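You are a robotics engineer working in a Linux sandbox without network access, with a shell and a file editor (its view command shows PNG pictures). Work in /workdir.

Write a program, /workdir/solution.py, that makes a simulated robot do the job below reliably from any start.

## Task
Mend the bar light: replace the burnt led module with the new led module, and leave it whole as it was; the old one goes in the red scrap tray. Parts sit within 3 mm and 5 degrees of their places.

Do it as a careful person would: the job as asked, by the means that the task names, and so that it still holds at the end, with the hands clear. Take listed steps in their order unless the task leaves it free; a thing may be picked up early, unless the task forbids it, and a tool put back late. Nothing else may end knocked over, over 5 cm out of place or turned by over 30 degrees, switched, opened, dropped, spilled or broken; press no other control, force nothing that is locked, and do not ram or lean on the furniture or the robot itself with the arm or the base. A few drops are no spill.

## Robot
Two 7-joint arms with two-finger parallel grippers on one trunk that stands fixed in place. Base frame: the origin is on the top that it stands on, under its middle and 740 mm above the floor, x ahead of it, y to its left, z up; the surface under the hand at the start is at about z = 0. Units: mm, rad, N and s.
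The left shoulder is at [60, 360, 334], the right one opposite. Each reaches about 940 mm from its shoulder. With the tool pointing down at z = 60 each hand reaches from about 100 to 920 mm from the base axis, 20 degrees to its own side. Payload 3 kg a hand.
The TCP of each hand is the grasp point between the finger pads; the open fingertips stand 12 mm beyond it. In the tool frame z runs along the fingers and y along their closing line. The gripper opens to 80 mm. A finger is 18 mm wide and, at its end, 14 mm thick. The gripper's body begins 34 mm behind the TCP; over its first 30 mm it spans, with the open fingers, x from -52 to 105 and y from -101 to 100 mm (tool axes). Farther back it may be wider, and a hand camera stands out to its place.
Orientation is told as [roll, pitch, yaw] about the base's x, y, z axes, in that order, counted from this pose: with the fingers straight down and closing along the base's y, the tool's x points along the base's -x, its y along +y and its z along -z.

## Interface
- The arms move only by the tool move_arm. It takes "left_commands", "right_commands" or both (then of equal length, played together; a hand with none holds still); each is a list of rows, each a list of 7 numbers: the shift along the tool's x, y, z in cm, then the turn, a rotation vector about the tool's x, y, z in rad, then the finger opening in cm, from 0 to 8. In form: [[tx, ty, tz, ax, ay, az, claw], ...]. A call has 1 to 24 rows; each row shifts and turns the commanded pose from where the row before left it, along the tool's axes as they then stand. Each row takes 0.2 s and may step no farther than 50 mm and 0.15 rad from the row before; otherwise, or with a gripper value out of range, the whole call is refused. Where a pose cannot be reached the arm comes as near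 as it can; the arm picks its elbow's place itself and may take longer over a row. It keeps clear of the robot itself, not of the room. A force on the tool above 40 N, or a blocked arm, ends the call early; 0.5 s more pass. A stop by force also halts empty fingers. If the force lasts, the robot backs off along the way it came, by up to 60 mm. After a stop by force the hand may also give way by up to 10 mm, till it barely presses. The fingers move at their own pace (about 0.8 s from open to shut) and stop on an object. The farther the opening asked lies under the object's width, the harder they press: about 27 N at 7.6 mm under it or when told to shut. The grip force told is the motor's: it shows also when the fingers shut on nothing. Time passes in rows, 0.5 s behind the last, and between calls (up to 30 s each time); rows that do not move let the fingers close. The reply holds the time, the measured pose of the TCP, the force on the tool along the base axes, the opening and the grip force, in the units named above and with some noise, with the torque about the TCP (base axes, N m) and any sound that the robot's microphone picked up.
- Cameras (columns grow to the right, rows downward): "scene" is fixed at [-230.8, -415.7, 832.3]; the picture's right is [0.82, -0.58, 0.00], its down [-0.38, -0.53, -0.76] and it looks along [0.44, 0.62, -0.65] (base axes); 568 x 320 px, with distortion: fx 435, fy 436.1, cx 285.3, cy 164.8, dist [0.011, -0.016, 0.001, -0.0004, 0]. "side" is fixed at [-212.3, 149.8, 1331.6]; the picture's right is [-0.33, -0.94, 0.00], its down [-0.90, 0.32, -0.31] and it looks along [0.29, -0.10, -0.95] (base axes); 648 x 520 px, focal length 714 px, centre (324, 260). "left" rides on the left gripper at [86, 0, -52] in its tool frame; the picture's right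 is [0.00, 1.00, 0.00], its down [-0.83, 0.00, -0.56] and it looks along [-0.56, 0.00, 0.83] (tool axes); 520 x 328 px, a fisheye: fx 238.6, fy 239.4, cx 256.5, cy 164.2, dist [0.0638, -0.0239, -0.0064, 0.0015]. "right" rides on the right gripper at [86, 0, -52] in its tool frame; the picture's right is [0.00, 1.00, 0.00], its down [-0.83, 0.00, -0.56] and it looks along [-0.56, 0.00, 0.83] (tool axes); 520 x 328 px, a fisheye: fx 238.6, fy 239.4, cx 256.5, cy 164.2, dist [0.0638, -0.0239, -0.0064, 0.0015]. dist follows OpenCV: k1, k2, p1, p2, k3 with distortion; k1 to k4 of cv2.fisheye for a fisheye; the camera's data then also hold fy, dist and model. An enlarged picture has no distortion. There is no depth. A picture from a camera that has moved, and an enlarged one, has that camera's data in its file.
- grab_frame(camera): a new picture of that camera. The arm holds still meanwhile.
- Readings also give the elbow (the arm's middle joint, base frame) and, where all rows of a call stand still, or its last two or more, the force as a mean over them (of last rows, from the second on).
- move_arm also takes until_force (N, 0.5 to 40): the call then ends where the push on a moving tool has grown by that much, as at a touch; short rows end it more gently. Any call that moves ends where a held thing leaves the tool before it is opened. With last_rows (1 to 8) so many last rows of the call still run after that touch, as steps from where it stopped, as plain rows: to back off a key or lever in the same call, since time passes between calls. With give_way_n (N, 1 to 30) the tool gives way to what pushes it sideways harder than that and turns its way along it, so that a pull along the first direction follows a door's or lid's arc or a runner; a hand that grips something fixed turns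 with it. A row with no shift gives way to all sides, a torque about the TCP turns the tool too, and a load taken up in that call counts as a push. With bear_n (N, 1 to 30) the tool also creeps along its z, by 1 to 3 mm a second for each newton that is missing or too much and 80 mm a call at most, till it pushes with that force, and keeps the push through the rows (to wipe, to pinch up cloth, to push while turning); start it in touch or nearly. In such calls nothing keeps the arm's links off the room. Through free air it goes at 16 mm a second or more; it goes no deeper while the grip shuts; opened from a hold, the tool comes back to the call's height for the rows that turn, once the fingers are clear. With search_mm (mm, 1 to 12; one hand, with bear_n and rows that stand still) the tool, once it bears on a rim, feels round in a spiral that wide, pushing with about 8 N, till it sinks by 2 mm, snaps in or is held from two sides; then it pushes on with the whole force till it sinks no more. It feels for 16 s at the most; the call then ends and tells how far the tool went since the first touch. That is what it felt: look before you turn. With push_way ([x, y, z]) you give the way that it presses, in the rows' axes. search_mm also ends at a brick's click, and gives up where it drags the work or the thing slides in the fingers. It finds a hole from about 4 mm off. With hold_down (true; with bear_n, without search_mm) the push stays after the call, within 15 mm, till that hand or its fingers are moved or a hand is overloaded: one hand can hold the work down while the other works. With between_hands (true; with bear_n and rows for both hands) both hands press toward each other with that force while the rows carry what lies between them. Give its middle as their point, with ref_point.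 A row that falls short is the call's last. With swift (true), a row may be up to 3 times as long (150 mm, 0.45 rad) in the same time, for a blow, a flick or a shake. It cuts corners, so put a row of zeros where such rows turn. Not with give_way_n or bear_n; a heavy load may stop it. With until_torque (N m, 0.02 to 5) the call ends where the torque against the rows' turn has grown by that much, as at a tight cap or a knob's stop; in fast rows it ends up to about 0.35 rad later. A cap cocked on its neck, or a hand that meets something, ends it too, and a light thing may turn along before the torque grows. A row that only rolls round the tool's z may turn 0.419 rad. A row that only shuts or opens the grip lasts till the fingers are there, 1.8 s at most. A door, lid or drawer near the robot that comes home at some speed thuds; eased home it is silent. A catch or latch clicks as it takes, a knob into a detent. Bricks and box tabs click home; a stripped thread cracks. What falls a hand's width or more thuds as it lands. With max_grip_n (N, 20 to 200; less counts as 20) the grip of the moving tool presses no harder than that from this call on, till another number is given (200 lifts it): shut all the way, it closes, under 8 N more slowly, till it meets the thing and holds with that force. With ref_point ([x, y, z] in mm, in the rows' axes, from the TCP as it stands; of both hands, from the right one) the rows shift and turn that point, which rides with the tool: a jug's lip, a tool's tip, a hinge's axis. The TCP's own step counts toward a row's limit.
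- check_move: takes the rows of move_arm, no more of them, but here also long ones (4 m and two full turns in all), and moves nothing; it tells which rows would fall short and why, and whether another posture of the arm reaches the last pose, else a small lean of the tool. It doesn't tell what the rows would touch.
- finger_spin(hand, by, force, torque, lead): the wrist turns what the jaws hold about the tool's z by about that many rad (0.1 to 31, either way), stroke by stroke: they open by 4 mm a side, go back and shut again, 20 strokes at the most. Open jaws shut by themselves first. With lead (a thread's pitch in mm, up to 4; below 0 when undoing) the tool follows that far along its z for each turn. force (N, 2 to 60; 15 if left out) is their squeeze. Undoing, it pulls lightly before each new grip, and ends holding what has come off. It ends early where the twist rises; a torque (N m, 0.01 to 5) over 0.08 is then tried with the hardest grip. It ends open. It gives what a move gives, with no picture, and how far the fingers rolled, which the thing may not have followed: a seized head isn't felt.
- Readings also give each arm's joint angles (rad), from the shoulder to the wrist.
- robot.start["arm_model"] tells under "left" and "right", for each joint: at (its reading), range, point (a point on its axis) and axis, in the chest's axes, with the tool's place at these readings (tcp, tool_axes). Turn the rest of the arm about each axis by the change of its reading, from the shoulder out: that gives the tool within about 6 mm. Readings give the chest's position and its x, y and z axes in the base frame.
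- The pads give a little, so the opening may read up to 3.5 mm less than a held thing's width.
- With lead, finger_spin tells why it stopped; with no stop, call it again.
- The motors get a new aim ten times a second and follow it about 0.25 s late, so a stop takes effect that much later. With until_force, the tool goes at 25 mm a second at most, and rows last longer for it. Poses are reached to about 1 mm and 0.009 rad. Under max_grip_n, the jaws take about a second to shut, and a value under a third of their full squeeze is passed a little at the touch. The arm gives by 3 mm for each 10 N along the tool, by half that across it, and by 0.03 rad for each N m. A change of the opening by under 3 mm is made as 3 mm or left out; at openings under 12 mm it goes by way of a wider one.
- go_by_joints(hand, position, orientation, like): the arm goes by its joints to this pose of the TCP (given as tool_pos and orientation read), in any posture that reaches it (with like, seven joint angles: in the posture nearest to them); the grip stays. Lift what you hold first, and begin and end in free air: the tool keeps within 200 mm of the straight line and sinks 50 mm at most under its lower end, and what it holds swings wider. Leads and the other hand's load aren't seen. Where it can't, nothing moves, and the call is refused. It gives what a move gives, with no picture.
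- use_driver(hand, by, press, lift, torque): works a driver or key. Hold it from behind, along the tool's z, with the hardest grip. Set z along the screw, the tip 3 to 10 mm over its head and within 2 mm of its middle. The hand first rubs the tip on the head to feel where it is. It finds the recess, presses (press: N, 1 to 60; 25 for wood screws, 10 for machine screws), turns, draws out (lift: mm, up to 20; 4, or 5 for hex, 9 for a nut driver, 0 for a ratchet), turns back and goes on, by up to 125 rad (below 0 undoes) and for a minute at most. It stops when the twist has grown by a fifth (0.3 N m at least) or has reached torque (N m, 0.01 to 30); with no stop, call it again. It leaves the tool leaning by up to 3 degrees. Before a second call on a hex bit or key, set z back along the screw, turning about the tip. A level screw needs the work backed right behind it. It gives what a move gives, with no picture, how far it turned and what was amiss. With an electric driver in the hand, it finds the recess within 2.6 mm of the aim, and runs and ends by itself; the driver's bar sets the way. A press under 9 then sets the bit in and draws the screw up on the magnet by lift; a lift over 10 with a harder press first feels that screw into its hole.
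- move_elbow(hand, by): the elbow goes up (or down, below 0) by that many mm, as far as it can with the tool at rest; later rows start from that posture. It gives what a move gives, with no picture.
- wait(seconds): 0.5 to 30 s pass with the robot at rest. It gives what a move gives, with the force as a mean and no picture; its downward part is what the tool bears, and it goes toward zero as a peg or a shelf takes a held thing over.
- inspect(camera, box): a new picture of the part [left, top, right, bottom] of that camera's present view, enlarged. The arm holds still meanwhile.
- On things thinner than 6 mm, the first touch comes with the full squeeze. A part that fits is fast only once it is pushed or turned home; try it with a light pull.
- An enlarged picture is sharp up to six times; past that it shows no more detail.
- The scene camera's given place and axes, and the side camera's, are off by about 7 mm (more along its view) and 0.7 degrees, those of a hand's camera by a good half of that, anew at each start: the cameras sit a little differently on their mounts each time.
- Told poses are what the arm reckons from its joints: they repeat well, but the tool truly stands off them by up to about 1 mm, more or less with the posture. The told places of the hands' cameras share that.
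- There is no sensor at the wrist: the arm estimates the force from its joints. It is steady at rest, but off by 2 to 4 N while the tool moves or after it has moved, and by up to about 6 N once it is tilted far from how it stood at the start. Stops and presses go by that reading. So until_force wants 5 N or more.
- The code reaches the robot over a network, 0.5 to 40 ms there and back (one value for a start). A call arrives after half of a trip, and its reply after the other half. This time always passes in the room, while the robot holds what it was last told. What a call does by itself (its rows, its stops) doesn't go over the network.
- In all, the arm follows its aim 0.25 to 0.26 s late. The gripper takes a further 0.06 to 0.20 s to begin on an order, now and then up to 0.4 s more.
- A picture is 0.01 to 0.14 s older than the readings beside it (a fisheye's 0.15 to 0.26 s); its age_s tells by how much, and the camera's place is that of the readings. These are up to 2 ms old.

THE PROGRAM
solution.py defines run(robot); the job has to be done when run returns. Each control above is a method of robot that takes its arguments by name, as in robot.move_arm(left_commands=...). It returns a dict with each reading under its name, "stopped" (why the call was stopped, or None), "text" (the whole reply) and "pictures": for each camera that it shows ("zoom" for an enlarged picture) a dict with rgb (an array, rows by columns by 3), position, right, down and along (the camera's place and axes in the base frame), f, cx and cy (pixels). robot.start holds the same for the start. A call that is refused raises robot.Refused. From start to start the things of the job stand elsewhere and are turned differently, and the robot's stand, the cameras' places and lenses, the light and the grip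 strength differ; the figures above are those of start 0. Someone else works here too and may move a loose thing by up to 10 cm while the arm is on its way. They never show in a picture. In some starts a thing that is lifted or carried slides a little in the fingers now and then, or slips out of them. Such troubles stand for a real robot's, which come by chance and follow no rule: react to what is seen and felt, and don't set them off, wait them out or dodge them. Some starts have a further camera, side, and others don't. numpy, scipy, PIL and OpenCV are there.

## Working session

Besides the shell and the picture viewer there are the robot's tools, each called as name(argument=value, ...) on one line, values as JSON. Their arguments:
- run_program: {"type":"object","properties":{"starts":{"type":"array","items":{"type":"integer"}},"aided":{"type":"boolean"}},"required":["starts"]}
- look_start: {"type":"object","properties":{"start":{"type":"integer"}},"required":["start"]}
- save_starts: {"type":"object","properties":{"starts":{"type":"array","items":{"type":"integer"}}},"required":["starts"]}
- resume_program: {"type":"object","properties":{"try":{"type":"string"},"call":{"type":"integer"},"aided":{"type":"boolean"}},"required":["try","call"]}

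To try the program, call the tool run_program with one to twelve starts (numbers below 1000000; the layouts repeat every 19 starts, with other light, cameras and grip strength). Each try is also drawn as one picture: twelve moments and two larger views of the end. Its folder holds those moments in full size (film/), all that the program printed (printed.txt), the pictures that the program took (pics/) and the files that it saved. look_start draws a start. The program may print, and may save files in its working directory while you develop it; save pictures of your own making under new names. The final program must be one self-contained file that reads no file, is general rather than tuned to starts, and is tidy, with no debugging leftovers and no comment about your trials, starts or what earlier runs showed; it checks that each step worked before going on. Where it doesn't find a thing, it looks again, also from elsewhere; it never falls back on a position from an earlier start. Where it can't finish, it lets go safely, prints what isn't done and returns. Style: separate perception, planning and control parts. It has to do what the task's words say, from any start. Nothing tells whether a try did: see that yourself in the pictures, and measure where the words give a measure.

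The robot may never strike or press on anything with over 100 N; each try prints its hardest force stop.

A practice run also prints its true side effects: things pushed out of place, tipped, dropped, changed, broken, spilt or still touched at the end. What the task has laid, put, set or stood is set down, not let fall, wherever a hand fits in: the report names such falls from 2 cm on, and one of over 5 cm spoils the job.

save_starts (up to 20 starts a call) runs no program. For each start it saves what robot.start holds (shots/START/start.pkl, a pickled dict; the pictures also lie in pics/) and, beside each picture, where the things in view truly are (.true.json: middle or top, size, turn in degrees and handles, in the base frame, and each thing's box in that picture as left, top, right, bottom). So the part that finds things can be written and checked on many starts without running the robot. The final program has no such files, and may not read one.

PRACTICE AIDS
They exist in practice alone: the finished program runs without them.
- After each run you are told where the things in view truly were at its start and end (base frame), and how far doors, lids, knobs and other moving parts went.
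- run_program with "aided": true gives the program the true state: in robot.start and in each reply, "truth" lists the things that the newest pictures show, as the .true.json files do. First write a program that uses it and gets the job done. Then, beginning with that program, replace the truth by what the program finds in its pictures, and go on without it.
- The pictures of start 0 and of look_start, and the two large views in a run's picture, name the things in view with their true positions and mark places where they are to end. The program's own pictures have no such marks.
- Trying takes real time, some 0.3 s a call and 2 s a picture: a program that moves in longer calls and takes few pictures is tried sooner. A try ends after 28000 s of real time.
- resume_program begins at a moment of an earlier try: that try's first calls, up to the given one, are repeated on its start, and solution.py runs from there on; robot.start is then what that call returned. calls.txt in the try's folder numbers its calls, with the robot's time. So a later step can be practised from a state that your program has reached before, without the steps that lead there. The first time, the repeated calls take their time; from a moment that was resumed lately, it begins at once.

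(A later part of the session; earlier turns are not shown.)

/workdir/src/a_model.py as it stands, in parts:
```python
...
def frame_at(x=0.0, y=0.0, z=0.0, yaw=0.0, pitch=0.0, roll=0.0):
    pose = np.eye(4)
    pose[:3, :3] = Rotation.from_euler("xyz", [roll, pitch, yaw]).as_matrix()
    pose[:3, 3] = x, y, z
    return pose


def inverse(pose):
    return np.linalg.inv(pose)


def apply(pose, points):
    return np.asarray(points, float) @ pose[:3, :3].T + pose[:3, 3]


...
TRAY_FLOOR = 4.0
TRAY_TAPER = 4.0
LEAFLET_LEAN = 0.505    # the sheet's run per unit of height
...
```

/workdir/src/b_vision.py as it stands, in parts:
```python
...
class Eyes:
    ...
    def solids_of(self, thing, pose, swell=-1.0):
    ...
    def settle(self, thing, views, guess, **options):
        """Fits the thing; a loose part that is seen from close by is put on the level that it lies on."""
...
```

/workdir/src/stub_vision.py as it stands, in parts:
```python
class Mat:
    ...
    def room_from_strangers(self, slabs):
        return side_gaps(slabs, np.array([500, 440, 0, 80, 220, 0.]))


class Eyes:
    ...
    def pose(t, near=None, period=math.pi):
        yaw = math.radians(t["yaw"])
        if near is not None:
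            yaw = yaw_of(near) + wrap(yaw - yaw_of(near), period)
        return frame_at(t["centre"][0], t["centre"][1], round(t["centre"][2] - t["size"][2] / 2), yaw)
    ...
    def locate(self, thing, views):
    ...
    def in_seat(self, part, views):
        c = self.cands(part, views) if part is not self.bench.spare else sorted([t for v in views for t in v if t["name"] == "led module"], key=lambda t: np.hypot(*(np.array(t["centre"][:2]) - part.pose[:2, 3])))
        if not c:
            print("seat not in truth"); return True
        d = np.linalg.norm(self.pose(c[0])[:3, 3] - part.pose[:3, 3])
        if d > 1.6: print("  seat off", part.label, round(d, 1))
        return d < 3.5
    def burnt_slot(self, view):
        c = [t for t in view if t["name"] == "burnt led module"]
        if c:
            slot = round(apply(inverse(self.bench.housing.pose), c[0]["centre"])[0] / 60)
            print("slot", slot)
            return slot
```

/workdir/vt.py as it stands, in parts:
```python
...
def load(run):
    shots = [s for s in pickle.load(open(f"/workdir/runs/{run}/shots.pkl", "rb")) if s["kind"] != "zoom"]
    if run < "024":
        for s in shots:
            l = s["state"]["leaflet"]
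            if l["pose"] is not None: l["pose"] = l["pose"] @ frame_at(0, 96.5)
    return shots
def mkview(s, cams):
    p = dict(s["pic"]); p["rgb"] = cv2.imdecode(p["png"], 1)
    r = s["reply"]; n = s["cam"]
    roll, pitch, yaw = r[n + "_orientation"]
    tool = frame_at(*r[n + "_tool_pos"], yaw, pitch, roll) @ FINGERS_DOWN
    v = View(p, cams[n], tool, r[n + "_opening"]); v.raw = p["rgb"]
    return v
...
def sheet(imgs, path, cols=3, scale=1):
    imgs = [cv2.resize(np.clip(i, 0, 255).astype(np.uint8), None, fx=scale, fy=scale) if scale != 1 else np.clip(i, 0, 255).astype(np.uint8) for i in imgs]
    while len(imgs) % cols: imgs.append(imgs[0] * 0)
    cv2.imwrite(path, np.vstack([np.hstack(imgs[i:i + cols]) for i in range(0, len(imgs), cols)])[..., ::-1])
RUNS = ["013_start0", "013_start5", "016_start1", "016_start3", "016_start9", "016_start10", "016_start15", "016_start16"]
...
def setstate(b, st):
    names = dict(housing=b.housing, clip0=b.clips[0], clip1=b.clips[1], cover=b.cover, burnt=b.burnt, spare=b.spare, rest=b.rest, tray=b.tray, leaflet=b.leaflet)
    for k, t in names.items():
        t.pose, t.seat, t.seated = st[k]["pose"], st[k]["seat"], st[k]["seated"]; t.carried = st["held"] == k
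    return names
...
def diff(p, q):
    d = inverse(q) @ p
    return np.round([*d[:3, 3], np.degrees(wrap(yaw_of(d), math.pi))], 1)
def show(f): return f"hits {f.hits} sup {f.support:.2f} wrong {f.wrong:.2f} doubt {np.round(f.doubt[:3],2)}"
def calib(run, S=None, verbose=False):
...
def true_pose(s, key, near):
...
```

```bash
cd /workdir; cat vt.py; cat /tmp/t5.py; cat fk.sh; sed -n 1,200p fake.py
```

```text
"""offline vision test helpers"""
import pickle, sys, time, glob
src = "".join(open(f"/workdir/src/{n}.py").read() for n in ("a_model", "b_vision", "c_plan"))
exec(compile(src, "all", "exec"))
def load(run):
    shots = [s for s in pickle.load(open(f"/workdir/runs/{run}/shots.pkl", "rb")) if s["kind"] != "zoom"]
    if run < "024":
        for s in shots:
            l = s["state"]["leaflet"]
            if l["pose"] is not None: l["pose"] = l["pose"] @ frame_at(0, 96.5)
    return shots
def mkview(s, cams):
    p = dict(s["pic"]); p["rgb"] = cv2.imdecode(p["png"], 1)
    r = s["reply"]; n = s["cam"]
    roll, pitch, yaw = r[n + "_orientation"]
    tool = frame_at(*r[n + "_tool_pos"], yaw, pitch, roll) @ FINGERS_DOWN
    v = View(p, cams[n], tool, r[n + "_opening"]); v.raw = p["rgb"]
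    return v
def tpose(t):
    return frame_at(t["centre"][0], t["centre"][1], t["foot_top_z"][0], math.radians(t["yaw"]))
def sheet(imgs, path, cols=3, scale=1):
    imgs = [cv2.resize(np.clip(i, 0, 255).astype(np.uint8), None, fx=scale, fy=scale) if scale != 1 else np.clip(i, 0, 255).astype(np.uint8) for i in imgs]
    while len(imgs) % cols: imgs.append(imgs[0] * 0)
    cv2.imwrite(path, np.vstack([np.hstack(imgs[i:i + cols]) for i in range(0, len(imgs), cols)])[..., ::-1])
RUNS = ["013_start0", "013_start5", "016_start1", "016_start3", "016_start9", "016_start10", "016_start15", "016_start16"]
class FakeArm:
    def __init__(s, name): s.name = name
def setstate(b, st):
    names = dict(housing=b.housing, clip0=b.clips[0], clip1=b.clips[1], cover=b.cover, burnt=b.burnt, spare=b.spare, rest=b.rest, tray=b.tray, leaflet=b.leaflet)
    for k, t in names.items():
        t.pose, t.seat, t.seated = st[k]["pose"], st[k]["seat"], st[k]["seated"]; t.carried = st["held"] == k
    return names
def draw(eyes, thing, view, pose, scale=2, reach=2):
    im = cv2.resize(view.raw, None, fx=scale, fy=scale, interpolation=cv2.INTER_CUBIC)
    for m in match_outline(view, eyes.sketch(thing), pose, eyes.solids(thing, pose) + view.hand + ([] if thing.carried else view.load), reach):
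        px = view.project(apply(pose, m.points)); miss = m.misses(pose, view.camera.mount)
        for p, e, i in zip(px, miss, m.inside):
            col = (0, 255, 255) if abs(e) < 1.5 else (255, 0, 0) if not i else (0, 0, 255) if np.isnan(e) else (255, 0, 255)
            cv2.circle(im, tuple(np.round(((p + .5) * scale - .5) * 16).astype(int)), 20, col, -1, cv2.LINE_AA, 4)
    return im
def diff(p, q):
    d = inverse(q) @ p
    return np.round([*d[:3, 3], np.degrees(wrap(yaw_of(d), math.pi))], 1)
def show(f): return f"hits {f.hits} sup {f.support:.2f} wrong {f.wrong:.2f} doubt {np.round(f.doubt[:3],2)}"
def calib(run, S=None, verbose=False):
    S = S or load(run); b = Bench(); eyes = Eyes(None, b, Mat(b)); out = {}
    for name in ("right", "left"):
        ss = [s for s in S if s["cam"] == name and "calibrate" in s["stack"]]
        setstate(b, ss[-1]["state"]); views = [mkview(s, eyes.cameras) for s in ss]
        truth = b.housing.pose; cam = eyes.cameras[name]; cam.slack = 1.5; t0 = time.time()
        f = eyes.fit(b.housing, views, truth @ frame_at(3, -3, 0, 0.02), ON_LEVEL, reaches=(16, 10, 6, 3, 1.5), camera=cam)
        if verbose: print(run, name, len(views), show(f), "err", diff(f.pose, truth), "mount", np.round(cam.mount[:3, 3], 1), np.round(np.degrees(Rotation.from_matrix(cam.mount[:3, :3]).as_rotvec()), 2), f"{time.time()-t0:.1f}s")
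        out[name] = (views, f)
    return eyes, out
TN = dict(housing="bar light housing", clip0="end clip", clip1="end clip", cover="glare frame", burnt="burnt led module", spare="led module", tray="red scrap tray", leaflet="leaflet")
def true_pose(s, key, near):
    c = [t for t in s["truth"] or [] if t["name"] == TN[key]]
    if not c: return None
    t = min(c, key=lambda t: np.hypot(*(np.array(t["centre"][:2]) - near[:2, 3])))
    p = frame_at(t["centre"][0], t["centre"][1], (t["foot_top_z"][0] + t["foot_top_z"][1] + t["centre"][2]) / 3 - t["size"][2] / 2, math.radians(t["yaw"]))
    if key == "leaflet":
        p = frame_at(t["centre"][0], t["centre"][1], 0, -1.57 + wrap(math.radians(t["yaw"]) + 1.57, math.pi))
    return p
exec(open('/workdir/vt.py').read())
import collections
stats=collections.defaultdict(list); tiles=[]
for run in RUNS:
    S=load(run); eyes,_=calib(run,S); b=eyes.bench
    for s in S:
        st=s["state"]
        if "survey" in s["stack"]: continue
        names=setstate(b,st); v=mkview(s,eyes.cameras); held=st["held"]
        kind=s["stack"].split("/")[-2]
        if held:
            part=names[held]; g=v.tool@st["in_hand"]; v.load=eyes.solids_of(part,g,3)
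            f=eyes.fit(part,[v],g,IN_FINGERS); tp=true_pose(s,held,g)
            d=diff(f.pose,g); pit=np.degrees(stance_of(inverse(g)@f.pose@FINGERS_DOWN)[4])
            stats[("hold",held[:4],kind)].append((f,np.r_[d[:3],pit],run,s["n"]))
        for key,thing in names.items():
            if key in("rest","leaflet") or thing.pose is None or thing.seated or key==held: continue
            tp=true_pose(s,key,thing.pose)
            if tp is None: continue
            loc=apply(inverse(v.tool),tp[:3,3])
            if (np.hypot(*loc[:2])>(125 if key=="housing" else 50)) or (key=="housing" and abs(apply(inverse(tp),v.tool[:3,3])[1])>(60 if held=="cover" else 12)): continue
            f=eyes.settle(thing,[v],thing.pose@frame_at(2,-2,0,0.01))
            state="" if key!="housing" else "cov%d"%b.cover.seated
            stats[(key[:4]+state,str(held)[:4],kind)].append((f,diff(f.pose,tp),run,s["n"]))
for k,L in sorted(stats.items()):
    D=np.array([l[1] for l in L]); F=[l[0] for l in L]
    print(k,len(L),"hits",min(f.hits for f in F),"sup %.2f"%min(f.support for f in F),"wrong %.2f"%max(f.wrong for f in F),"doubt",np.max([f.doubt[:3] for f in F],0).round(1),"mean",D.mean(0).round(1),"max",abs(D).max(0).round(1))
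    for f,d,run,n in L:
        if not f.sound or abs(d[:3]).max()>2.2: print("     ",run,n,show(f),d.round(1))
#!/bin/bash
python3 fake.py "$@" 2>&1 | sed -E 's/#[0-9]+ pick //; s/ module//; s/end //; s/\/0\.0;/;/; s/ \{.*//; s/ checks.*real/ real/; s/left/L/; s/right/R/' | tr '\n' '|' | sed 's/=====/\n=/g'; echo
"""Offline kinematic stand-in for the robot: checks planner logic on saved or random layouts."""
import sys, json, glob, pickle, math, time, numpy as np
from scipy.spatial.transform import Rotation as Rot
src=''.join(open(f'/workdir/src/{f}.py').read() for f in ('a_model','stub_vision','c_plan','d_control','e_task','dev'))
G={}; exec(compile(src,'solution.py','exec'),G); globals().update({k:G[k] for k in ('frame_at','FINGERS_DOWN','inverse','apply','yaw_of')})
def layout(s):
    th={}
    for f in glob.glob(f'shots/{s}/pics/*.true.json'):
        for t in json.load(open(f))['things']: th[t['name']]=t
    H=th['bar light housing']; sc=th['scrap']; m=th['led module']; L=th['leaflet']
    return dict(H=(*H['centre'][:2],H['yaw']),T=(*sc.get('top',sc.get('centre'))[:2],sc['yaw']),M=(*m['centre'][:2],m['yaw']),L=(*L['centre'][:2],L['yaw']))
def random_layout(seed):
    rng=np.random.default_rng(seed); U=rng.uniform; sg=G['side_gaps']; pg=G['point_gaps']
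    while True:
        lay=dict(H=(U(115,295),U(-110,255),-90+rng.normal()*28),M=(U(95,285),U(100,375),U(-122,-50)),L=(U(378,488),U(-100,155),U(-104,-76)))
        lay['T']=(230,rng.choice([-190,-240,-290,-290,-340,-390]),-90) if U()<.6 else (U(120,230),U(-200,-40),U(-180,180))
        B={k:np.array([lay[k][0],lay[k][1],math.radians(lay[k][2]),*h]) for k,h in dict(H=(119,22),M=(28,13),T=(70,50),L=(210,96.5)).items()}
        ks=list(B)
        if min(sg(B[a],B[b]) for i,a in enumerate(ks) for b in ks[i+1:])<25: continue
        if min(pg(B[k],p)-r for k in 'HMT' for p,r in (((0,0),85),((60,360),112),((60,-360),112)))<0: continue
        return {k:tuple(round(float(x)) for x in v) for k,v in lay.items()}
class Fake:
    class Refused(Exception): pass
    def __init__(s,seed,lay,slot):
        s.start=pickle.load(open(f'shots/{seed}/start.pkl','rb')); s.start.pop('pictures')
        P=lambda k,z=0: frame_at(lay[k][0],lay[k][1],z,math.radians(lay[k][2]))
        H=P('H')
        s.th=[['bar light housing',H,(238,44,52)],['glare frame',H@frame_at(z=16),(186,44,18)],['end clip',H@frame_at(103,0,44),(32,44,15)],['end clip',H@frame_at(-103,0,44),(32,44,15)],
              ['burnt led module',H@frame_at(60*slot,0,16),(56,26,10)],['led module',P('M',12),(56,26,10)],['red scrap tray',P('T'),(140,100,30)],['leaflet',P('L'),(420,193,265)]]
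        s.tool={h:frame_at(*s.start[h+'_tool_pos'])@FINGERS_DOWN for h in('left','right')}; s.open={'left':80,'right':80}; s.held={'left':[],'right':[]}; s.t=0
    def reply(s,text=''):
        r=dict(t=round(s.t,1),stopped=None,text=text)
        for h,T in s.tool.items():
            r[h+'_tool_pos']=np.round(T[:3,3],1).tolist(); r[h+'_orientation']=np.round(Rot.from_matrix((T@FINGERS_DOWN)[:3,:3]).as_euler('xyz'),4).tolist(); r[h+'_opening']=s.open[h]; r[h+'_ft_force']=[0,0,0]
        return r
    def check_move(s,**k): return dict(text='ok')
    def go_by_joints(s,**k): return s.reply()
    def move_arm(s,left_commands=None,right_commands=None,**k):
        h='left' if left_commands else 'right'
        for r in left_commands or right_commands:
            assert np.linalg.norm(r[:3])<=5 and np.linalg.norm(r[3:6])<=0.15, r
            D=np.eye(4); D[:3,3]=np.array(r[:3])*10; D[:3,:3]=Rot.from_rotvec(r[3:6]).as_matrix(); s.tool[h]=s.tool[h]@D; s.t+=.2
            if r[6]==0 and not s.held[h]:
                T=s.tool[h]; H=s.th[0]
                c=[t for t in s.th[1:6] if (abs(apply(inverse(t[1]),T[:3,3])-[0,0,15])<[t[2][0]/2,3,4]).all()]
                if c and c[0] is s.th[1] and s.th[2][1][2,3]>40: c=[]
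                c=c[:1] if c else [H]+[t for t in s.th[1:6] if abs(apply(inverse(H[1]),t[1][:3,3])[1])<3 and t[1][2,3]>14]
                s.held[h]=[(t,inverse(T)@t[1]) for t in c]; t=c[0]; s.open[h]=t[2][1] if abs(t[1][:3,1]@T[:3,1])>.7 else t[2][0]
            elif r[6]>0:
                for t,_ in s.held[h]: t[1][2,3]=min((0,4,16,44),key=lambda z:abs(z-t[1][2,3]))
                s.held[h]=[]; s.open[h]=r[6]*10
            for t,ih in s.held[h]: t[1]=s.tool[h]@ih
        return s.reply('heard: pop snap')
    def grab_frame(s,camera):
        return dict(stopped=None,text='',pictures={},truth=[dict(name=n,centre=np.round(apply(P,[0,0,z[2]/2]),2).tolist(),size=z,yaw=math.degrees(yaw_of(P)),tilt=0) for n,P,z in s.th])
if __name__=='__main__':
    import os
    for a in sys.argv[1:]:
        seed,slot=map(int,(a+':0').split(':')[:2]); lay=layout(seed) if seed<19 else random_layout(seed); slot=slot if seed<19 else seed%3-1; f=Fake(seed%19,lay,slot); print('=====',a,lay)
        os.chdir('/tmp'); G['run'](f); os.chdir('/workdir')
```

```bash
cd /workdir; time python3 /tmp/t5.py 2>&1 | cut -c1-220
```

```text
('burn', 'None', 'confirm') 16 hits 42 sup 0.81 wrong 0.16 doubt [0.4 0.1 0. ] mean [0.8 0.5 0.  0.1] max [4.5 1.4 0.  0.7]
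      013_start0 146 hits 42 sup 0.81 wrong 0.16 doubt [0.22 0.12 0.  ] [ 4.5 -0.4  0.   0.7]
('burn', 'None', 'sight') 12 hits 52 sup 1.00 wrong 0.00 doubt [0.2 0.1 0. ] mean [0.6 0.6 0.  0.1] max [1.2 1.2 0.  0.4]
('clip', 'None', 'confirm') 20 hits 33 sup 0.90 wrong 0.05 doubt [0.2 0.2 0. ] mean [-0.1 -0.1 -0.2 -0.1] max [1.5 1.8 0.2 0.8]
('clip', 'None', 'hunt') 1 hits 22 sup 0.46 wrong 0.07 doubt [0.5 0.5 0. ] mean [-8.3 -1.6 15.1 -0.9] max [ 8.3  1.6 15.1  0.9]
      016_start3 203 hits 22 sup 0.46 wrong 0.07 doubt [0.46 0.45 0.  ] [-8.3 -1.6 15.1 -0.9]
('clip', 'None', 'sight') 7 hits 48 sup 1.00 wrong 0.00 doubt [0.2 0.1 0. ] mean [-0.3 -0.2 -0.2 -0.1] max [1.1 2.4 0.2 1. ]
      016_start3 237 hits 48 sup 1.00 wrong 0.00 doubt [0.15 0.13 0.  ] [-1.1 -2.4 -0.2  0.1]
('cove', 'None', 'confirm') 9 hits 102 sup 0.81 wrong 0.00 doubt [10.   0.1  0. ] mean [ 0.9 -0.1  0.   0.1] max [2.  1.3 0.  0.7]
('cove', 'None', 'sight') 3 hits 116 sup 1.00 wrong 0.00 doubt [10.   0.1  0. ] mean [-0.9 -0.   0.   0. ] max [2.9 0.8 0.  0.6]
      013_start0 177 hits 116 sup 1.00 wrong 0.00 doubt [10.    0.07  0.  ] [-2.9 -0.1  0.   0.6]
('hold', 'burn', 'approach') 16 hits 16 sup 0.53 wrong 0.00 doubt [1.4 0.3 0.9] mean [-0.2  0.4  0.5  0.1] max [1.1 1.3 1.8 1.4]
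('hold', 'burn', 'pick') 17 hits 8 sup 0.24 wrong 0.00 doubt [3.  0.5 1.6] mean [-0.1  0.3  0.8 -0.3] max [0.5 1.3 6.2 4.1]
      013_start0 136 hits 12 sup 0.39 wrong 0.00 doubt [3.   0.2  0.71] [ 0.  -0.6  1.6  1.1]
      016_start1 120 hits 10 sup 0.32 wrong 0.00 doubt [3.   0.5  1.58] [-0.   0.8  1.1 -0.2]
      016_start3 130 hits 10 sup 0.24 wrong 0.00 doubt [3.   0.17 0.85] [-0.1 -1.2  6.2 -4.1]
      016_start9 134 hits 8 sup 0.27 wrong 0.00 doubt [3.   0.19 0.84] [ 0.   0.4  1.3 -0.4]
('hold', 'clip', 'approach') 20 hits 27 sup 0.84 wrong 0.11 doubt [0.8 0.3 0.5] mean [ 0.   0.2  0.  -0. ] max [1.3 1.5 1.1 1. ]
('hold', 'clip', 'pick') 22 hits 23 sup 0.74 wrong 0.19 doubt [0.8 0.3 0.5] mean [ 0.2  0.1 -0.  -0.1] max [2.7 0.9 1.3 5.1]
      016_start3 87 hits 29 sup 0.85 wrong 0.04 doubt [0.55 0.2  0.37] [2.7 0.2 0.4 1.6]
('hold', 'clip', 'sight') 3 hits 0 sup 0.00 wrong 0.80 doubt [3.  0.5 3. ] mean [ 0.  0.  0. -0.] max [0. 0. 0. 0.]
      016_start10 100 hits 0 sup 0.00 wrong 0.80 doubt [3.  0.5 3. ] [ 0.  0.  0. -0.]
      016_start10 104 hits 0 sup 0.00 wrong 0.80 doubt [3.  0.5 3. ] [ 0. -0. -0.  0.]
      016_start15 113 hits 0 sup 0.00 wrong 0.80 doubt [3.  0.5 3. ] [ 0. -0.  0. -0.]
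('hold', 'cove', 'approach') 14 hits 50 sup 0.68 wrong 0.00 doubt [3.  0.2 0.6] mean [-0.  -0.3 -1.  -2.2] max [ 0.1  1.8  4.6 11.3]
      016_start3 109 hits 72 sup 0.92 wrong 0.00 doubt [3.   0.12 0.21] [ 0.   0.  -4.  -1.3]
      016_start15 127 hits 64 sup 0.86 wrong 0.00 doubt [3.   0.12 0.17] [-0.   0.2 -4.6  1.3]
('hold', 'cove', 'find_burnt') 13 hits 45 sup 0.65 wrong 0.04 doubt [3.  0.1 0.2] mean [-0.   0.1 -1.2  1.8] max [0.1 0.7 1.4 2. ]
('hold', 'cove', 'hunt') 5 hits 48 sup 0.70 wrong 0.05 doubt [3.  0.1 0.2] mean [-0.1  0.5 -1.1  1.8] max [0.1 0.6 1.4 1.8]
('hold', 'cove', 'pick') 10 hits 53 sup 0.72 wrong 0.02 doubt [3.  0.1 0.2] mean [ 0.   0.  -1.1 -0.1] max [0.  0.8 1.7 0.5]
('hold', 'spar', 'approach') 7 hits 57 sup 0.71 wrong 0.00 doubt [1.  0.4 0.6] mean [ 0.8 -0.  -0.1 -0.2] max [1.1 0.3 2.4 1.5]
      016_start3 158 hits 57 sup 0.72 wrong 0.00 doubt [1.02 0.12 0.58] [ 0.6 -0.  -2.4 -1.5]
('hold', 'spar', 'pick') 8 hits 67 sup 0.79 wrong 0.03 doubt [0.6 0.4 0.4] mean [ 0.2 -0.2  0.2  0.1] max [1.3 1.  1.3 0.3]
('houscov0', 'None', 'confirm') 6 hits 22 sup 0.54 wrong 0.00 doubt [10.   0.2  0. ] mean [-0.1 -0.3  0.   0.2] max [2.2 2.9 0.  1.6]
      016_start9 212 hits 47 sup 0.71 wrong 0.00 doubt [0.78 0.17 0.  ] [-2.2 -2.9  0.  -1.6]
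('houscov0', 'None', 'find_burnt') 5 hits 159 sup 0.72 wrong 0.00 doubt [0.4 0.1 0. ] mean [0.2 0.2 0.  0.1] max [1.1 1.  0.  0.4]
('houscov0', 'None', 'sight') 5 hits 215 sup 0.86 wrong 0.01 doubt [0.1 0.1 0. ] mean [0.1 0.3 0.  0.1] max [0.7 0.8 0.  0.3]
('houscov0', 'burn', 'pick') 5 hits 98 sup 0.78 wrong 0.00 doubt [0.1 0.2 0. ] mean [-0.   0.3  0.   0.1] max [0.6 0.8 0.  0.4]
('houscov0', 'cove', 'approach') 4 hits 5 sup 0.78 wrong 0.00 doubt [0.8 4.8 0. ] mean [-1.4 -0.2  0.   0.4] max [3.  1.5 0.  0.7]
      013_start0 109 hits 49 sup 0.78 wrong 0.00 doubt [0.16 0.16 0.  ] [-3.   0.1  0.   0.3]
      016_start9 205 hits 5 sup 1.00 wrong 0.00 doubt [0.81 4.79 0.  ] [-1.1 -1.5  0.   0.7]
('houscov0', 'cove', 'find_burnt') 13 hits 0 sup 0.00 wrong 1.00 doubt [10. 10.  0.] mean [ 1.1 -0.7  0.   0.3] max [2.  2.  0.  0.6]
      016_start16 144 hits 0 sup 0.00 wrong 1.00 doubt [10. 10.  0.] [ 2.  -2.   0.   0.6]
      016_start16 150 hits 0 sup 0.00 wrong 1.00 doubt [10. 10.  0.] [ 2.  -2.   0.   0.6]
      016_start16 162 hits 0 sup 0.00 wrong 1.00 doubt [10. 10.  0.] [ 2.  -2.   0.   0.6]
      016_start16 174 hits 0 sup 0.00 wrong 1.00 doubt [10. 10.  0.] [ 2.  -2.   0.   0.6]
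      016_start16 177 hits 0 sup 0.00 wrong 1.00 doubt [10. 10.  0.] [ 2.  -2.   0.   0.6]
      016_start16 186 hits 0 sup 0.00 wrong 1.00 doubt [10. 10.  0.] [ 2.  -2.   0.   0.6]
      016_start16 189 hits 0 sup 0.00 wrong 1.00 doubt [10. 10.  0.] [ 2.  -2.   0.   0.6]
('houscov0', 'cove', 'hunt') 5 hits 0 sup 0.00 wrong 1.00 doubt [10. 10.  0.] mean [ 1.7 -2.   0.   0.6] max [2.  2.  0.  0.6]
      016_start16 147 hits 0 sup 0.00 wrong 1.00 doubt [10. 10.  0.] [ 2.  -2.   0.   0.6]
      016_start16 156 hits 0 sup 0.00 wrong 1.00 doubt [10. 10.  0.] [ 2.  -2.   0.   0.6]
      016_start16 168 hits 3 sup 1.00 wrong 0.00 doubt [1.75 9.99 0.  ] [ 0.7 -2.   0.   0.6]
      016_start16 180 hits 3 sup 1.00 wrong 0.00 doubt [ 4.61 10.    0.  ] [ 2.  -2.   0.   0.6]
      016_start16 192 hits 2 sup 1.00 wrong 0.00 doubt [10. 10.  0.] [ 2.  -2.   0.   0.6]
('houscov0', 'cove', 'pick') 7 hits 0 sup 0.00 wrong 1.00 doubt [10. 10.  0.] mean [ 2.  -2.   0.   0.6] max [2.  2.  0.  0.6]
      013_start0 106 hits 0 sup 0.00 wrong 1.00 doubt [10. 10.  0.] [ 2.  -2.   0.   0.6]
      016_start1 96 hits 0 sup 0.00 wrong 1.00 doubt [10. 10.  0.] [ 2.  -2.   0.   0.6]
      016_start3 106 hits 0 sup 0.00 wrong 1.00 doubt [10. 10.  0.] [ 2.  -2.   0.   0.6]
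      016_start9 110 hits 0 sup 0.00 wrong 1.00 doubt [10. 10.  0.] [ 2.  -2.   0.   0.6]
      016_start10 111 hits 0 sup 0.00 wrong 1.00 doubt [10. 10.  0.] [ 2.  -2.   0.   0.6]
      016_start15 120 hits 0 sup 0.00 wrong 1.00 doubt [10. 10.  0.] [ 2.  -2.   0.   0.6]
      016_start16 101 hits 0 sup 0.00 wrong 1.00 doubt [10. 10.  0.] [ 2.  -2.   0.   0.6]
('houscov0', 'spar', 'approach') 3 hits 102 sup 0.78 wrong 0.00 doubt [0.1 0.2 0. ] mean [-0.9 -0.   0.  -0. ] max [1.6 0.2 0.  0.4]
('houscov1', 'None', 'confirm') 6 hits 48 sup 0.63 wrong 0.19 doubt [10.   0.5  0. ] mean [ 3.  -0.   0.   0.1] max [6.6 1.4 0.  0.6]
      013_start0 255 hits 61 sup 0.97 wrong 0.00 doubt [0.46 0.47 0.  ] [4.5 0.5 0.  0.6]
      016_start3 255 hits 54 sup 0.96 wrong 0.00 doubt [9.99 0.39 0.  ] [ 3.  -1.4  0.  -0.2]
      016_start9 255 hits 48 sup 0.63 wrong 0.19 doubt [0.73 0.38 0.  ] [ 6.6 -0.2  0.   0.2]
('houscov1', 'None', 'sight') 27 hits 89 sup 0.65 wrong 0.05 doubt [10.   0.3  0. ] mean [0.3 0.5 0.  0. ] max [2.3 1.6 0.  1.1]
      016_start1 89 hits 143 sup 0.83 wrong 0.00 doubt [0.7 0.1 0. ] [ 2.3  0.8  0.  -0.1]
('houscov1', 'clip', 'approach') 6 hits 54 sup 0.66 wrong 0.00 doubt [10.   0.4  0. ] mean [ 0.2  0.2  0.  -0. ] max [3.2 2.1 0.  0.9]
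      013_start0 215 hits 65 sup 0.72 wrong 0.00 doubt [0.65 0.34 0.  ] [-3.2  0.   0.   0.2]
('houscov1', 'clip', 'pick') 16 hits 8 sup 0.09 wrong 0.00 doubt [10.   1.3  0. ] mean [ 1.1  0.7 -0.8  0.5] max [ 8.1  4.5 13.3  6.4]
      016_start3 67 hits 58 sup 0.64 wrong 0.00 doubt [1.89 0.27 0.  ] [8.1 0.4 0.  0.2]
      016_start10 56 hits 61 sup 0.71 wrong 0.00 doubt [0.63 0.32 0.  ] [-3.2 -0.2  0.   0.2]
      016_start10 84 hits 8 sup 0.09 wrong 0.00 doubt [10.02  1.29  0.  ] [  3.9   4.5 -13.3   6.4]
      016_start16 82 hits 63 sup 0.62 wrong 0.00 doubt [0.7  0.35 0.  ] [3.  0.4 0.  0. ]
('houscov1', 'clip', 'sight') 2 hits 56 sup 0.52 wrong 0.21 doubt [10.   0.2  0. ] mean [ 2.6 -0.2  0.   0.1] max [3.2 0.8 0.  0.7]
      016_start15 113 hits 69 sup 0.63 wrong 0.00 doubt [1.18 0.18 0.  ] [3.2 0.3 0.  0.7]
('spar', 'None', 'confirm') 7 hits 55 sup 0.56 wrong 0.00 doubt [0.2 0.2 0. ] mean [ 0.5 -0.1  0.  -0. ] max [1.4 0.6 0.  0.4]
('spar', 'None', 'sight') 8 hits 100 sup 1.00 wrong 0.00 doubt [0.1 0.1 0. ] mean [ 0.4 -0.2  0.  -0. ] max [1.3 1.2 0.  0.2]
('tray', 'None', 'confirm') 4 hits 83 sup 0.49 wrong 0.10 doubt [0.2 0.2 0. ] mean [0.1 0.3 0.  0.2] max [1.  3.2 0.  0.4]
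      013_start0 146 hits 83 sup 0.49 wrong 0.07 doubt [0.11 0.2  0.  ] [-0.7  3.2  0.   0.2]
      016_start3 139 hits 104 sup 0.63 wrong 0.10 doubt [0.08 0.08 0.  ] [0.  3.2 0.  0.1]
      016_start9 167 hits 103 sup 0.67 wrong 0.08 doubt [0.19 0.09 0.  ] [ 1.  -2.7  0.   0.4]
      016_start15 182 hits 97 sup 0.64 wrong 0.08 doubt [0.14 0.09 0.  ] [ 0.1 -2.4  0.   0.3]
('tray', 'burn', 'approach') 4 hits 86 sup 0.58 wrong 0.14 doubt [0.1 0.1 0. ] mean [0.  0.9 0.  0.3] max [1.  5.8 0.  0.4]
      013_start0 139 hits 86 sup 0.58 wrong 0.14 doubt [0.11 0.13 0.  ] [-1.   5.8  0.   0.3]
      016_start3 133 hits 100 sup 0.64 wrong 0.12 doubt [0.08 0.08 0.  ] [0.1 2.9 0.  0.1]
      016_start9 161 hits 95 sup 0.66 wrong 0.09 doubt [0.13 0.1  0.  ] [ 1.  -2.8  0.   0.4]
      016_start15 176 hits 102 sup 0.69 wrong 0.09 doubt [0.11 0.11 0.  ] [ 0.1 -2.4  0.   0.4]
real	0m19.686s
user	0m19.631s
sys	0m0.178s
```

```bash
cd /workdir; cat /tmp/t6.py; python3 /tmp/t6.py 013_start0:139:tray 016_start3:133:tray 016_start9:161:tray 016_start15:182:tray
```

```text
exec(open('/workdir/vt.py').read())
cases=[("013_start0",215,"housing"),("016_start3",216,"housing"),("016_start1",56,"housing"),("016_start3",67,"housing"),("016_start3",139,"burnt"),("016_start9",161,"tray")]
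if len(sys.argv)>1: cases=[(a.split(":")[0],int(a.split(":")[1]),a.split(":")[2]) for a in sys.argv[1:]]
tiles=[]
for run,n,key in cases:
    S=load(run); eyes,_=calib(run,S); b=eyes.bench
    s=[x for x in S if x["n"]==n][0]; st=s["state"]; names=setstate(b,st); v=mkview(s,eyes.cameras); held=st["held"]
    if held: v.load=eyes.solids_of(names[held],v.tool@st["in_hand"],3)
    thing=names[key]
    f=eyes.fit(thing,[v],v.tool@st["in_hand"],IN_FINGERS) if key==held else eyes.settle(thing,[v],thing.pose@frame_at(2,-2,0,0.01))
    print(run,n,show(f)); tiles.append(draw(eyes,thing,v,f.pose,3)[:,330:1230])
sheet(tiles,"/workdir/v/a.png",3,0.7)
013_start0 139 hits 86 sup 0.58 wrong 0.14 doubt [0.11 0.13 0.  ]
016_start3 133 hits 100 sup 0.64 wrong 0.12 doubt [0.08 0.08 0.  ]
016_start9 161 hits 95 sup 0.66 wrong 0.09 doubt [0.13 0.1  0.  ]
016_start15 182 hits 98 sup 0.64 wrong 0.08 doubt [0.14 0.09 0.  ]
```

View /workdir/v/a.png

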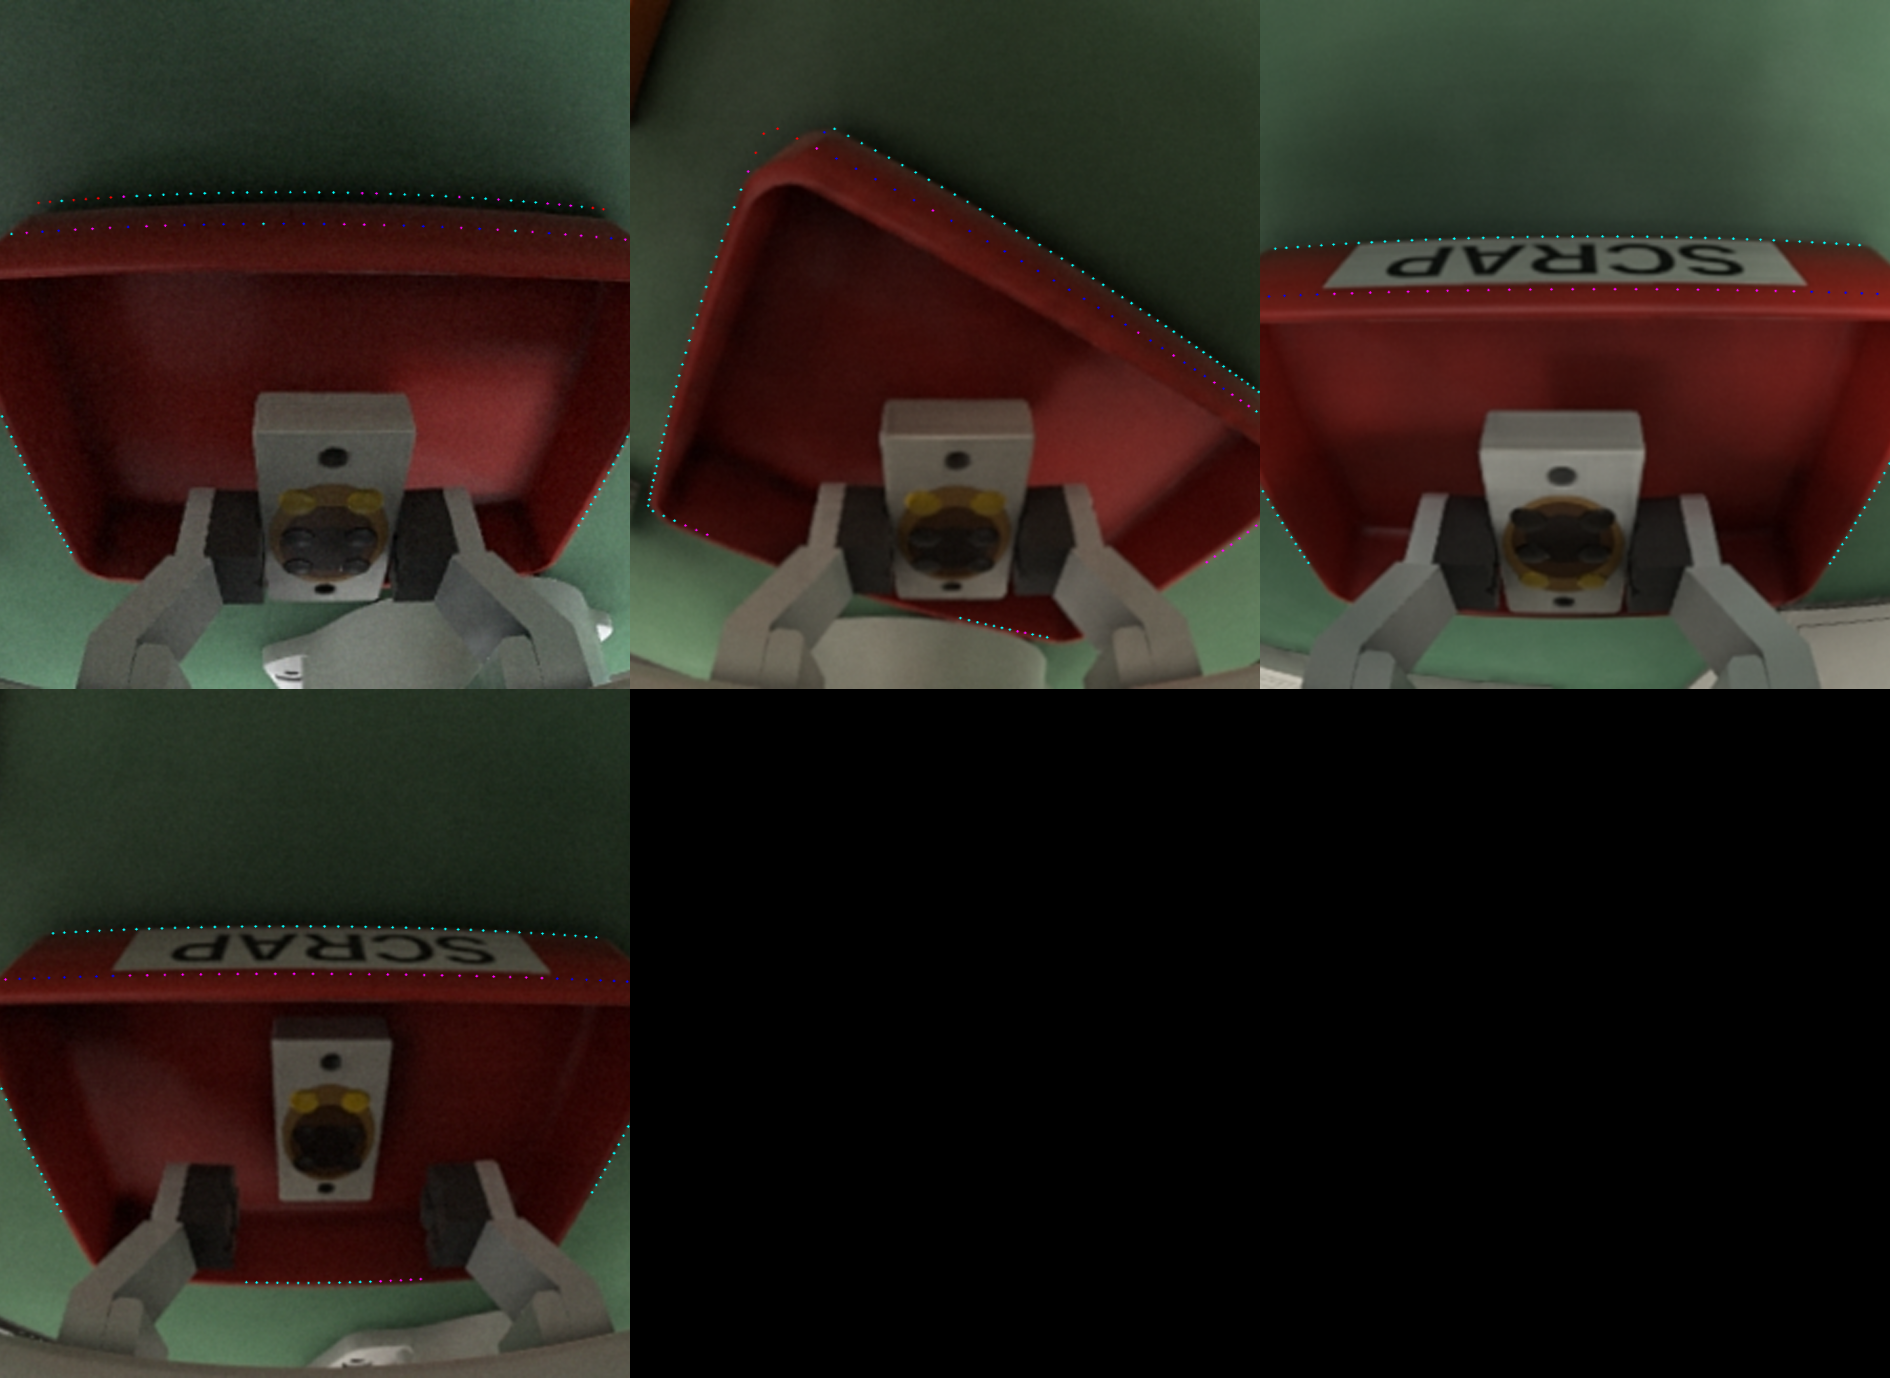

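```bash
cd /workdir; cat /tmp/t10.py; cat > /tmp/t11.py <<'EOF'
exec(open('/workdir/vt.py').read())
data=[]
for run in RUNS:
    S=load(run); eyes,_=calib(run,S); b=eyes.bench
    data.append((run,eyes,[(s,mkview(s,eyes.cameras)) for s in S if s["state"]["tray"]["pose"] is not None and true_pose(s,"tray",s["state"]["tray"]["pose"]) is not None][::2]))
for taper in (4,2.5,1,0):
    TRAY_TAPER=taper; E=[];C=[]
    for run,eyes,L in data:
        b=eyes.bench
        for s,v in L:
            st=s["state"]; names=setstate(b,st); held=st["held"]; v.load=eyes.solids_of(names[held],v.tool@st["in_hand"],3) if held else []
            tp=true_pose(s,"tray",b.tray.pose)
            f=eyes.settle(b.tray,[v],b.tray.pose@frame_at(2,-2,0,0.01))
            if f.sure:
                d=diff(f.pose,tp); loc=apply(inverse(v.tool),tp[:3,3])
                (C if np.hypot(*loc[:2])<50 else E).append([np.hypot(*d[:2]),f.support])
    E=np.array(E);C=np.array(C); print(taper,"far",len(E),np.percentile(E[:,0],[50,90,100]).round(1),E[:,1].mean().round(2),"close",len(C),C[:,0].round(1),C[:,1].round(2))
EOF
python3 /tmp/t11.py
```

```text
exec(open('/workdir/vt.py').read())
tiles=[]
for run in RUNS:
    S=load(run); ref=[s for s in S if "survey" in s["stack"]][-1]["state"]
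    b=Bench(); eyes=Eyes(None,b,Mat(b)); allv=[]
    def go(key,views):
        thing=getattr(b,key); t0=time.time(); fits=[]
        of=eyes.fit
        def spy(*a,**k):
            f=of(*a,**k); fits.append(f); return f
        eyes.fit=spy; ok=(eyes.locate if key in("leaflet","housing") else eyes.locate_among)(thing,views); eyes.fit=of
        f=[f for f in fits if ok and np.allclose(f.pose[:3,3],thing.pose[:3,3])]
        return f"{key} {diff(thing.pose,ref[key]['pose'])} s{f[-1].support:.2f} w{f[-1].wrong:.2f} {time.time()-t0:.0f}s" if ok else f"{key} NOT FOUND"
    for name in ("right","left"):
        views=[mkview(s,eyes.cameras) for s in S if s["cam"]==name and s["stack"].endswith("survey/look")]
        b.leaflet.pose=None
        print(run,name,go("leaflet",views),"|",go("housing",views))
        cv=[mkview(s,eyes.cameras) for s in S if s["cam"]==name and "calibrate" in s["stack"]]
        assert eyes.calibrate(FakeArm(name),cv); allv=views+cv+allv
    print("      "," | ".join(go(k,allv) for k in ("leaflet","tray","spare")))
4 far 49 [2.5 4.  5.3] 0.8 close 4 [5.9 3.2 2.9 2.4] [0.58 0.63 0.67 0.64]
2.5 far 49 [2.2 3.2 4. ] 0.83 close 4 [4.2 1.7 1.5 0.7] [0.56 0.64 0.68 0.69]
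1 far 51 [2.1 5.  6.2] 0.82 close 4 [2.8 0.3 1.1 0.7] [0.59 0.65 0.69 0.71]
0 far 50 [2.7 6.4 7.6] 0.8 close 4 [1.9 0.7 1.7 1.7] [0.57 0.63 0.62 0.6 ]
```

```bash
cd /workdir; sed -i 's/^TRAY_TAPER = 4.0/TRAY_TAPER = 2.0/' src/a_model.py; cat > /tmp/t12.py <<'EOF'
exec(open('/workdir/vt.py').read())
tiles=[]
for run in RUNS:
    S=load(run); eyes,_=calib(run,S); b=eyes.bench; mat=eyes.mat
    for s in S:
        st=s["state"]; names=setstate(b,st); held=st["held"]; v=mkview(s,eyes.cameras)
        if held: v.load=eyes.solids_of(names[held],v.tool@st["in_hand"],3)
        if "survey" in s["stack"]:
            mat.add(v); last=st; continue
        if "find_burnt" in s["stack"] and not held:
            ok=eyes.locate(b.housing,[v]); print(run,s["n"],"slot",ok,eyes.burnt_slot(v))
        if s["stack"].endswith("confirm/look"):
            # part just released
            cand=[(k,t) for k,t in names.items() if t in b.parts and t.pose is not None and t.seat is not None]
            k,t=min(cand,key=lambda kt:np.hypot(*(kt[1].pose[:2,3]-v.tool[:2,3]))+ (50 if kt[1].seated else 0))
            if np.linalg.norm((b.housing.pose@t.seat)[:3,3]-t.pose[:3,3])<3:
                t.seated=True; h0=b.housing.pose
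                ok=eyes.locate(b.housing,[v]); f=eyes.fit(t,[v],t.pose,ANY_HEIGHT)
                tp=true_pose(s,"housing",h0)
                print(run,s["n"],k,"housing",ok,None if tp is None else diff(b.housing.pose,tp),"in_seat",eyes.in_seat(t,[v]),show(f),diff(f.pose,t.pose))
    setstate(b,last)
    im=np.zeros(mat.bare.shape+(3,),np.uint8); im[mat.bare]=(60,160,60)
    grid=np.stack(np.broadcast_arrays(MAP_X[:,None],MAP_Y,0,1,1,0),-1).astype(float)
    im[mat.room_from_strangers(grid)<0]=(255,0,0)
    tiles.append(im[::-1,::-1])
sheet(tiles,"/workdir/v/a.png",2,2)
EOF
python3 /tmp/t12.py
```

```text
013_start0 119 slot True 0
013_start0 173 spare housing True [-1.1  0.2  0.   0.3] in_seat True hits 48 sup 1.00 wrong 0.00 doubt [0.96 0.13 1.13] [ 0.4 -0.1  0.2 -0.1]
013_start0 195 cover housing True [-0.   0.2  0.   0.5] in_seat True hits 116 sup 0.91 wrong 0.00 doubt [9.99 0.05 0.2 ] [ 0.   0.1 -0.8 -0.1]
013_start0 225 clip0 housing True [0.4 0.5 0.  0.1] in_seat True hits 48 sup 1.00 wrong 0.00 doubt [0.36 0.13 0.41] [-0.5 -0.1  0.7 -0.2]
013_start0 255 clip1 housing True [-0.6  0.4  0.   0.5] in_seat True hits 48 sup 1.00 wrong 0.00 doubt [0.36 0.13 0.42] [-0.3  0.   0.4 -0.2]
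016_start1 108 slot True 0
016_start3 118 slot True 0
016_start3 164 spare housing True [-1.4  0.1  0.   0.2] in_seat True hits 48 sup 1.00 wrong 0.00 doubt [1.32 0.15 1.14] [ 2.  -0.1 -1.8 -0.7]
016_start3 190 cover housing True [-0.   0.2  0.   0. ] in_seat True hits 115 sup 0.89 wrong 0.00 doubt [9.99 0.06 0.19] [-0.  -0.1 -0.7 -0.2]
016_start3 225 clip0 housing True [ 0.9 -0.5  0.   0.4] in_seat True hits 47 sup 0.98 wrong 0.00 doubt [0.38 0.12 0.32] [-0.4  0.1  0.3 -0.2]
016_start3 255 clip1 housing True [-0.5 -1.1  0.   0.3] in_seat True hits 48 sup 1.00 wrong 0.00 doubt [0.39 0.13 0.38] [ 0.3  0.1 -0.3 -0.4]
016_start9 122 slot True 0
016_start9 190 spare housing True [ 0.  -0.2  0.  -0.3] in_seat True hits 48 sup 1.00 wrong 0.00 doubt [1.12 0.13 0.93] [ 0.3 -0.3  0.5 -0.1]
016_start9 212 cover housing True [-2.2 -0.   0.  -0.1] in_seat True hits 117 sup 0.89 wrong 0.00 doubt [10.    0.05  0.17] [-0.  -0.  -0.3  0. ]
016_start9 233 clip0 housing True [ 0.2  0.7  0.  -0.4] in_seat True hits 48 sup 1.00 wrong 0.00 doubt [0.36 0.12 0.31] [ 0.9 -0.   0.9 -0.1]
016_start9 255 clip1 housing True [-0.8 -0.6  0.  -0.3] in_seat True hits 43 sup 0.90 wrong 0.05 doubt [0.41 0.14 0.26] [-0.9  0.1  0.6 -0.3]
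016_start10 123 slot True None
016_start15 136 slot True 0
```

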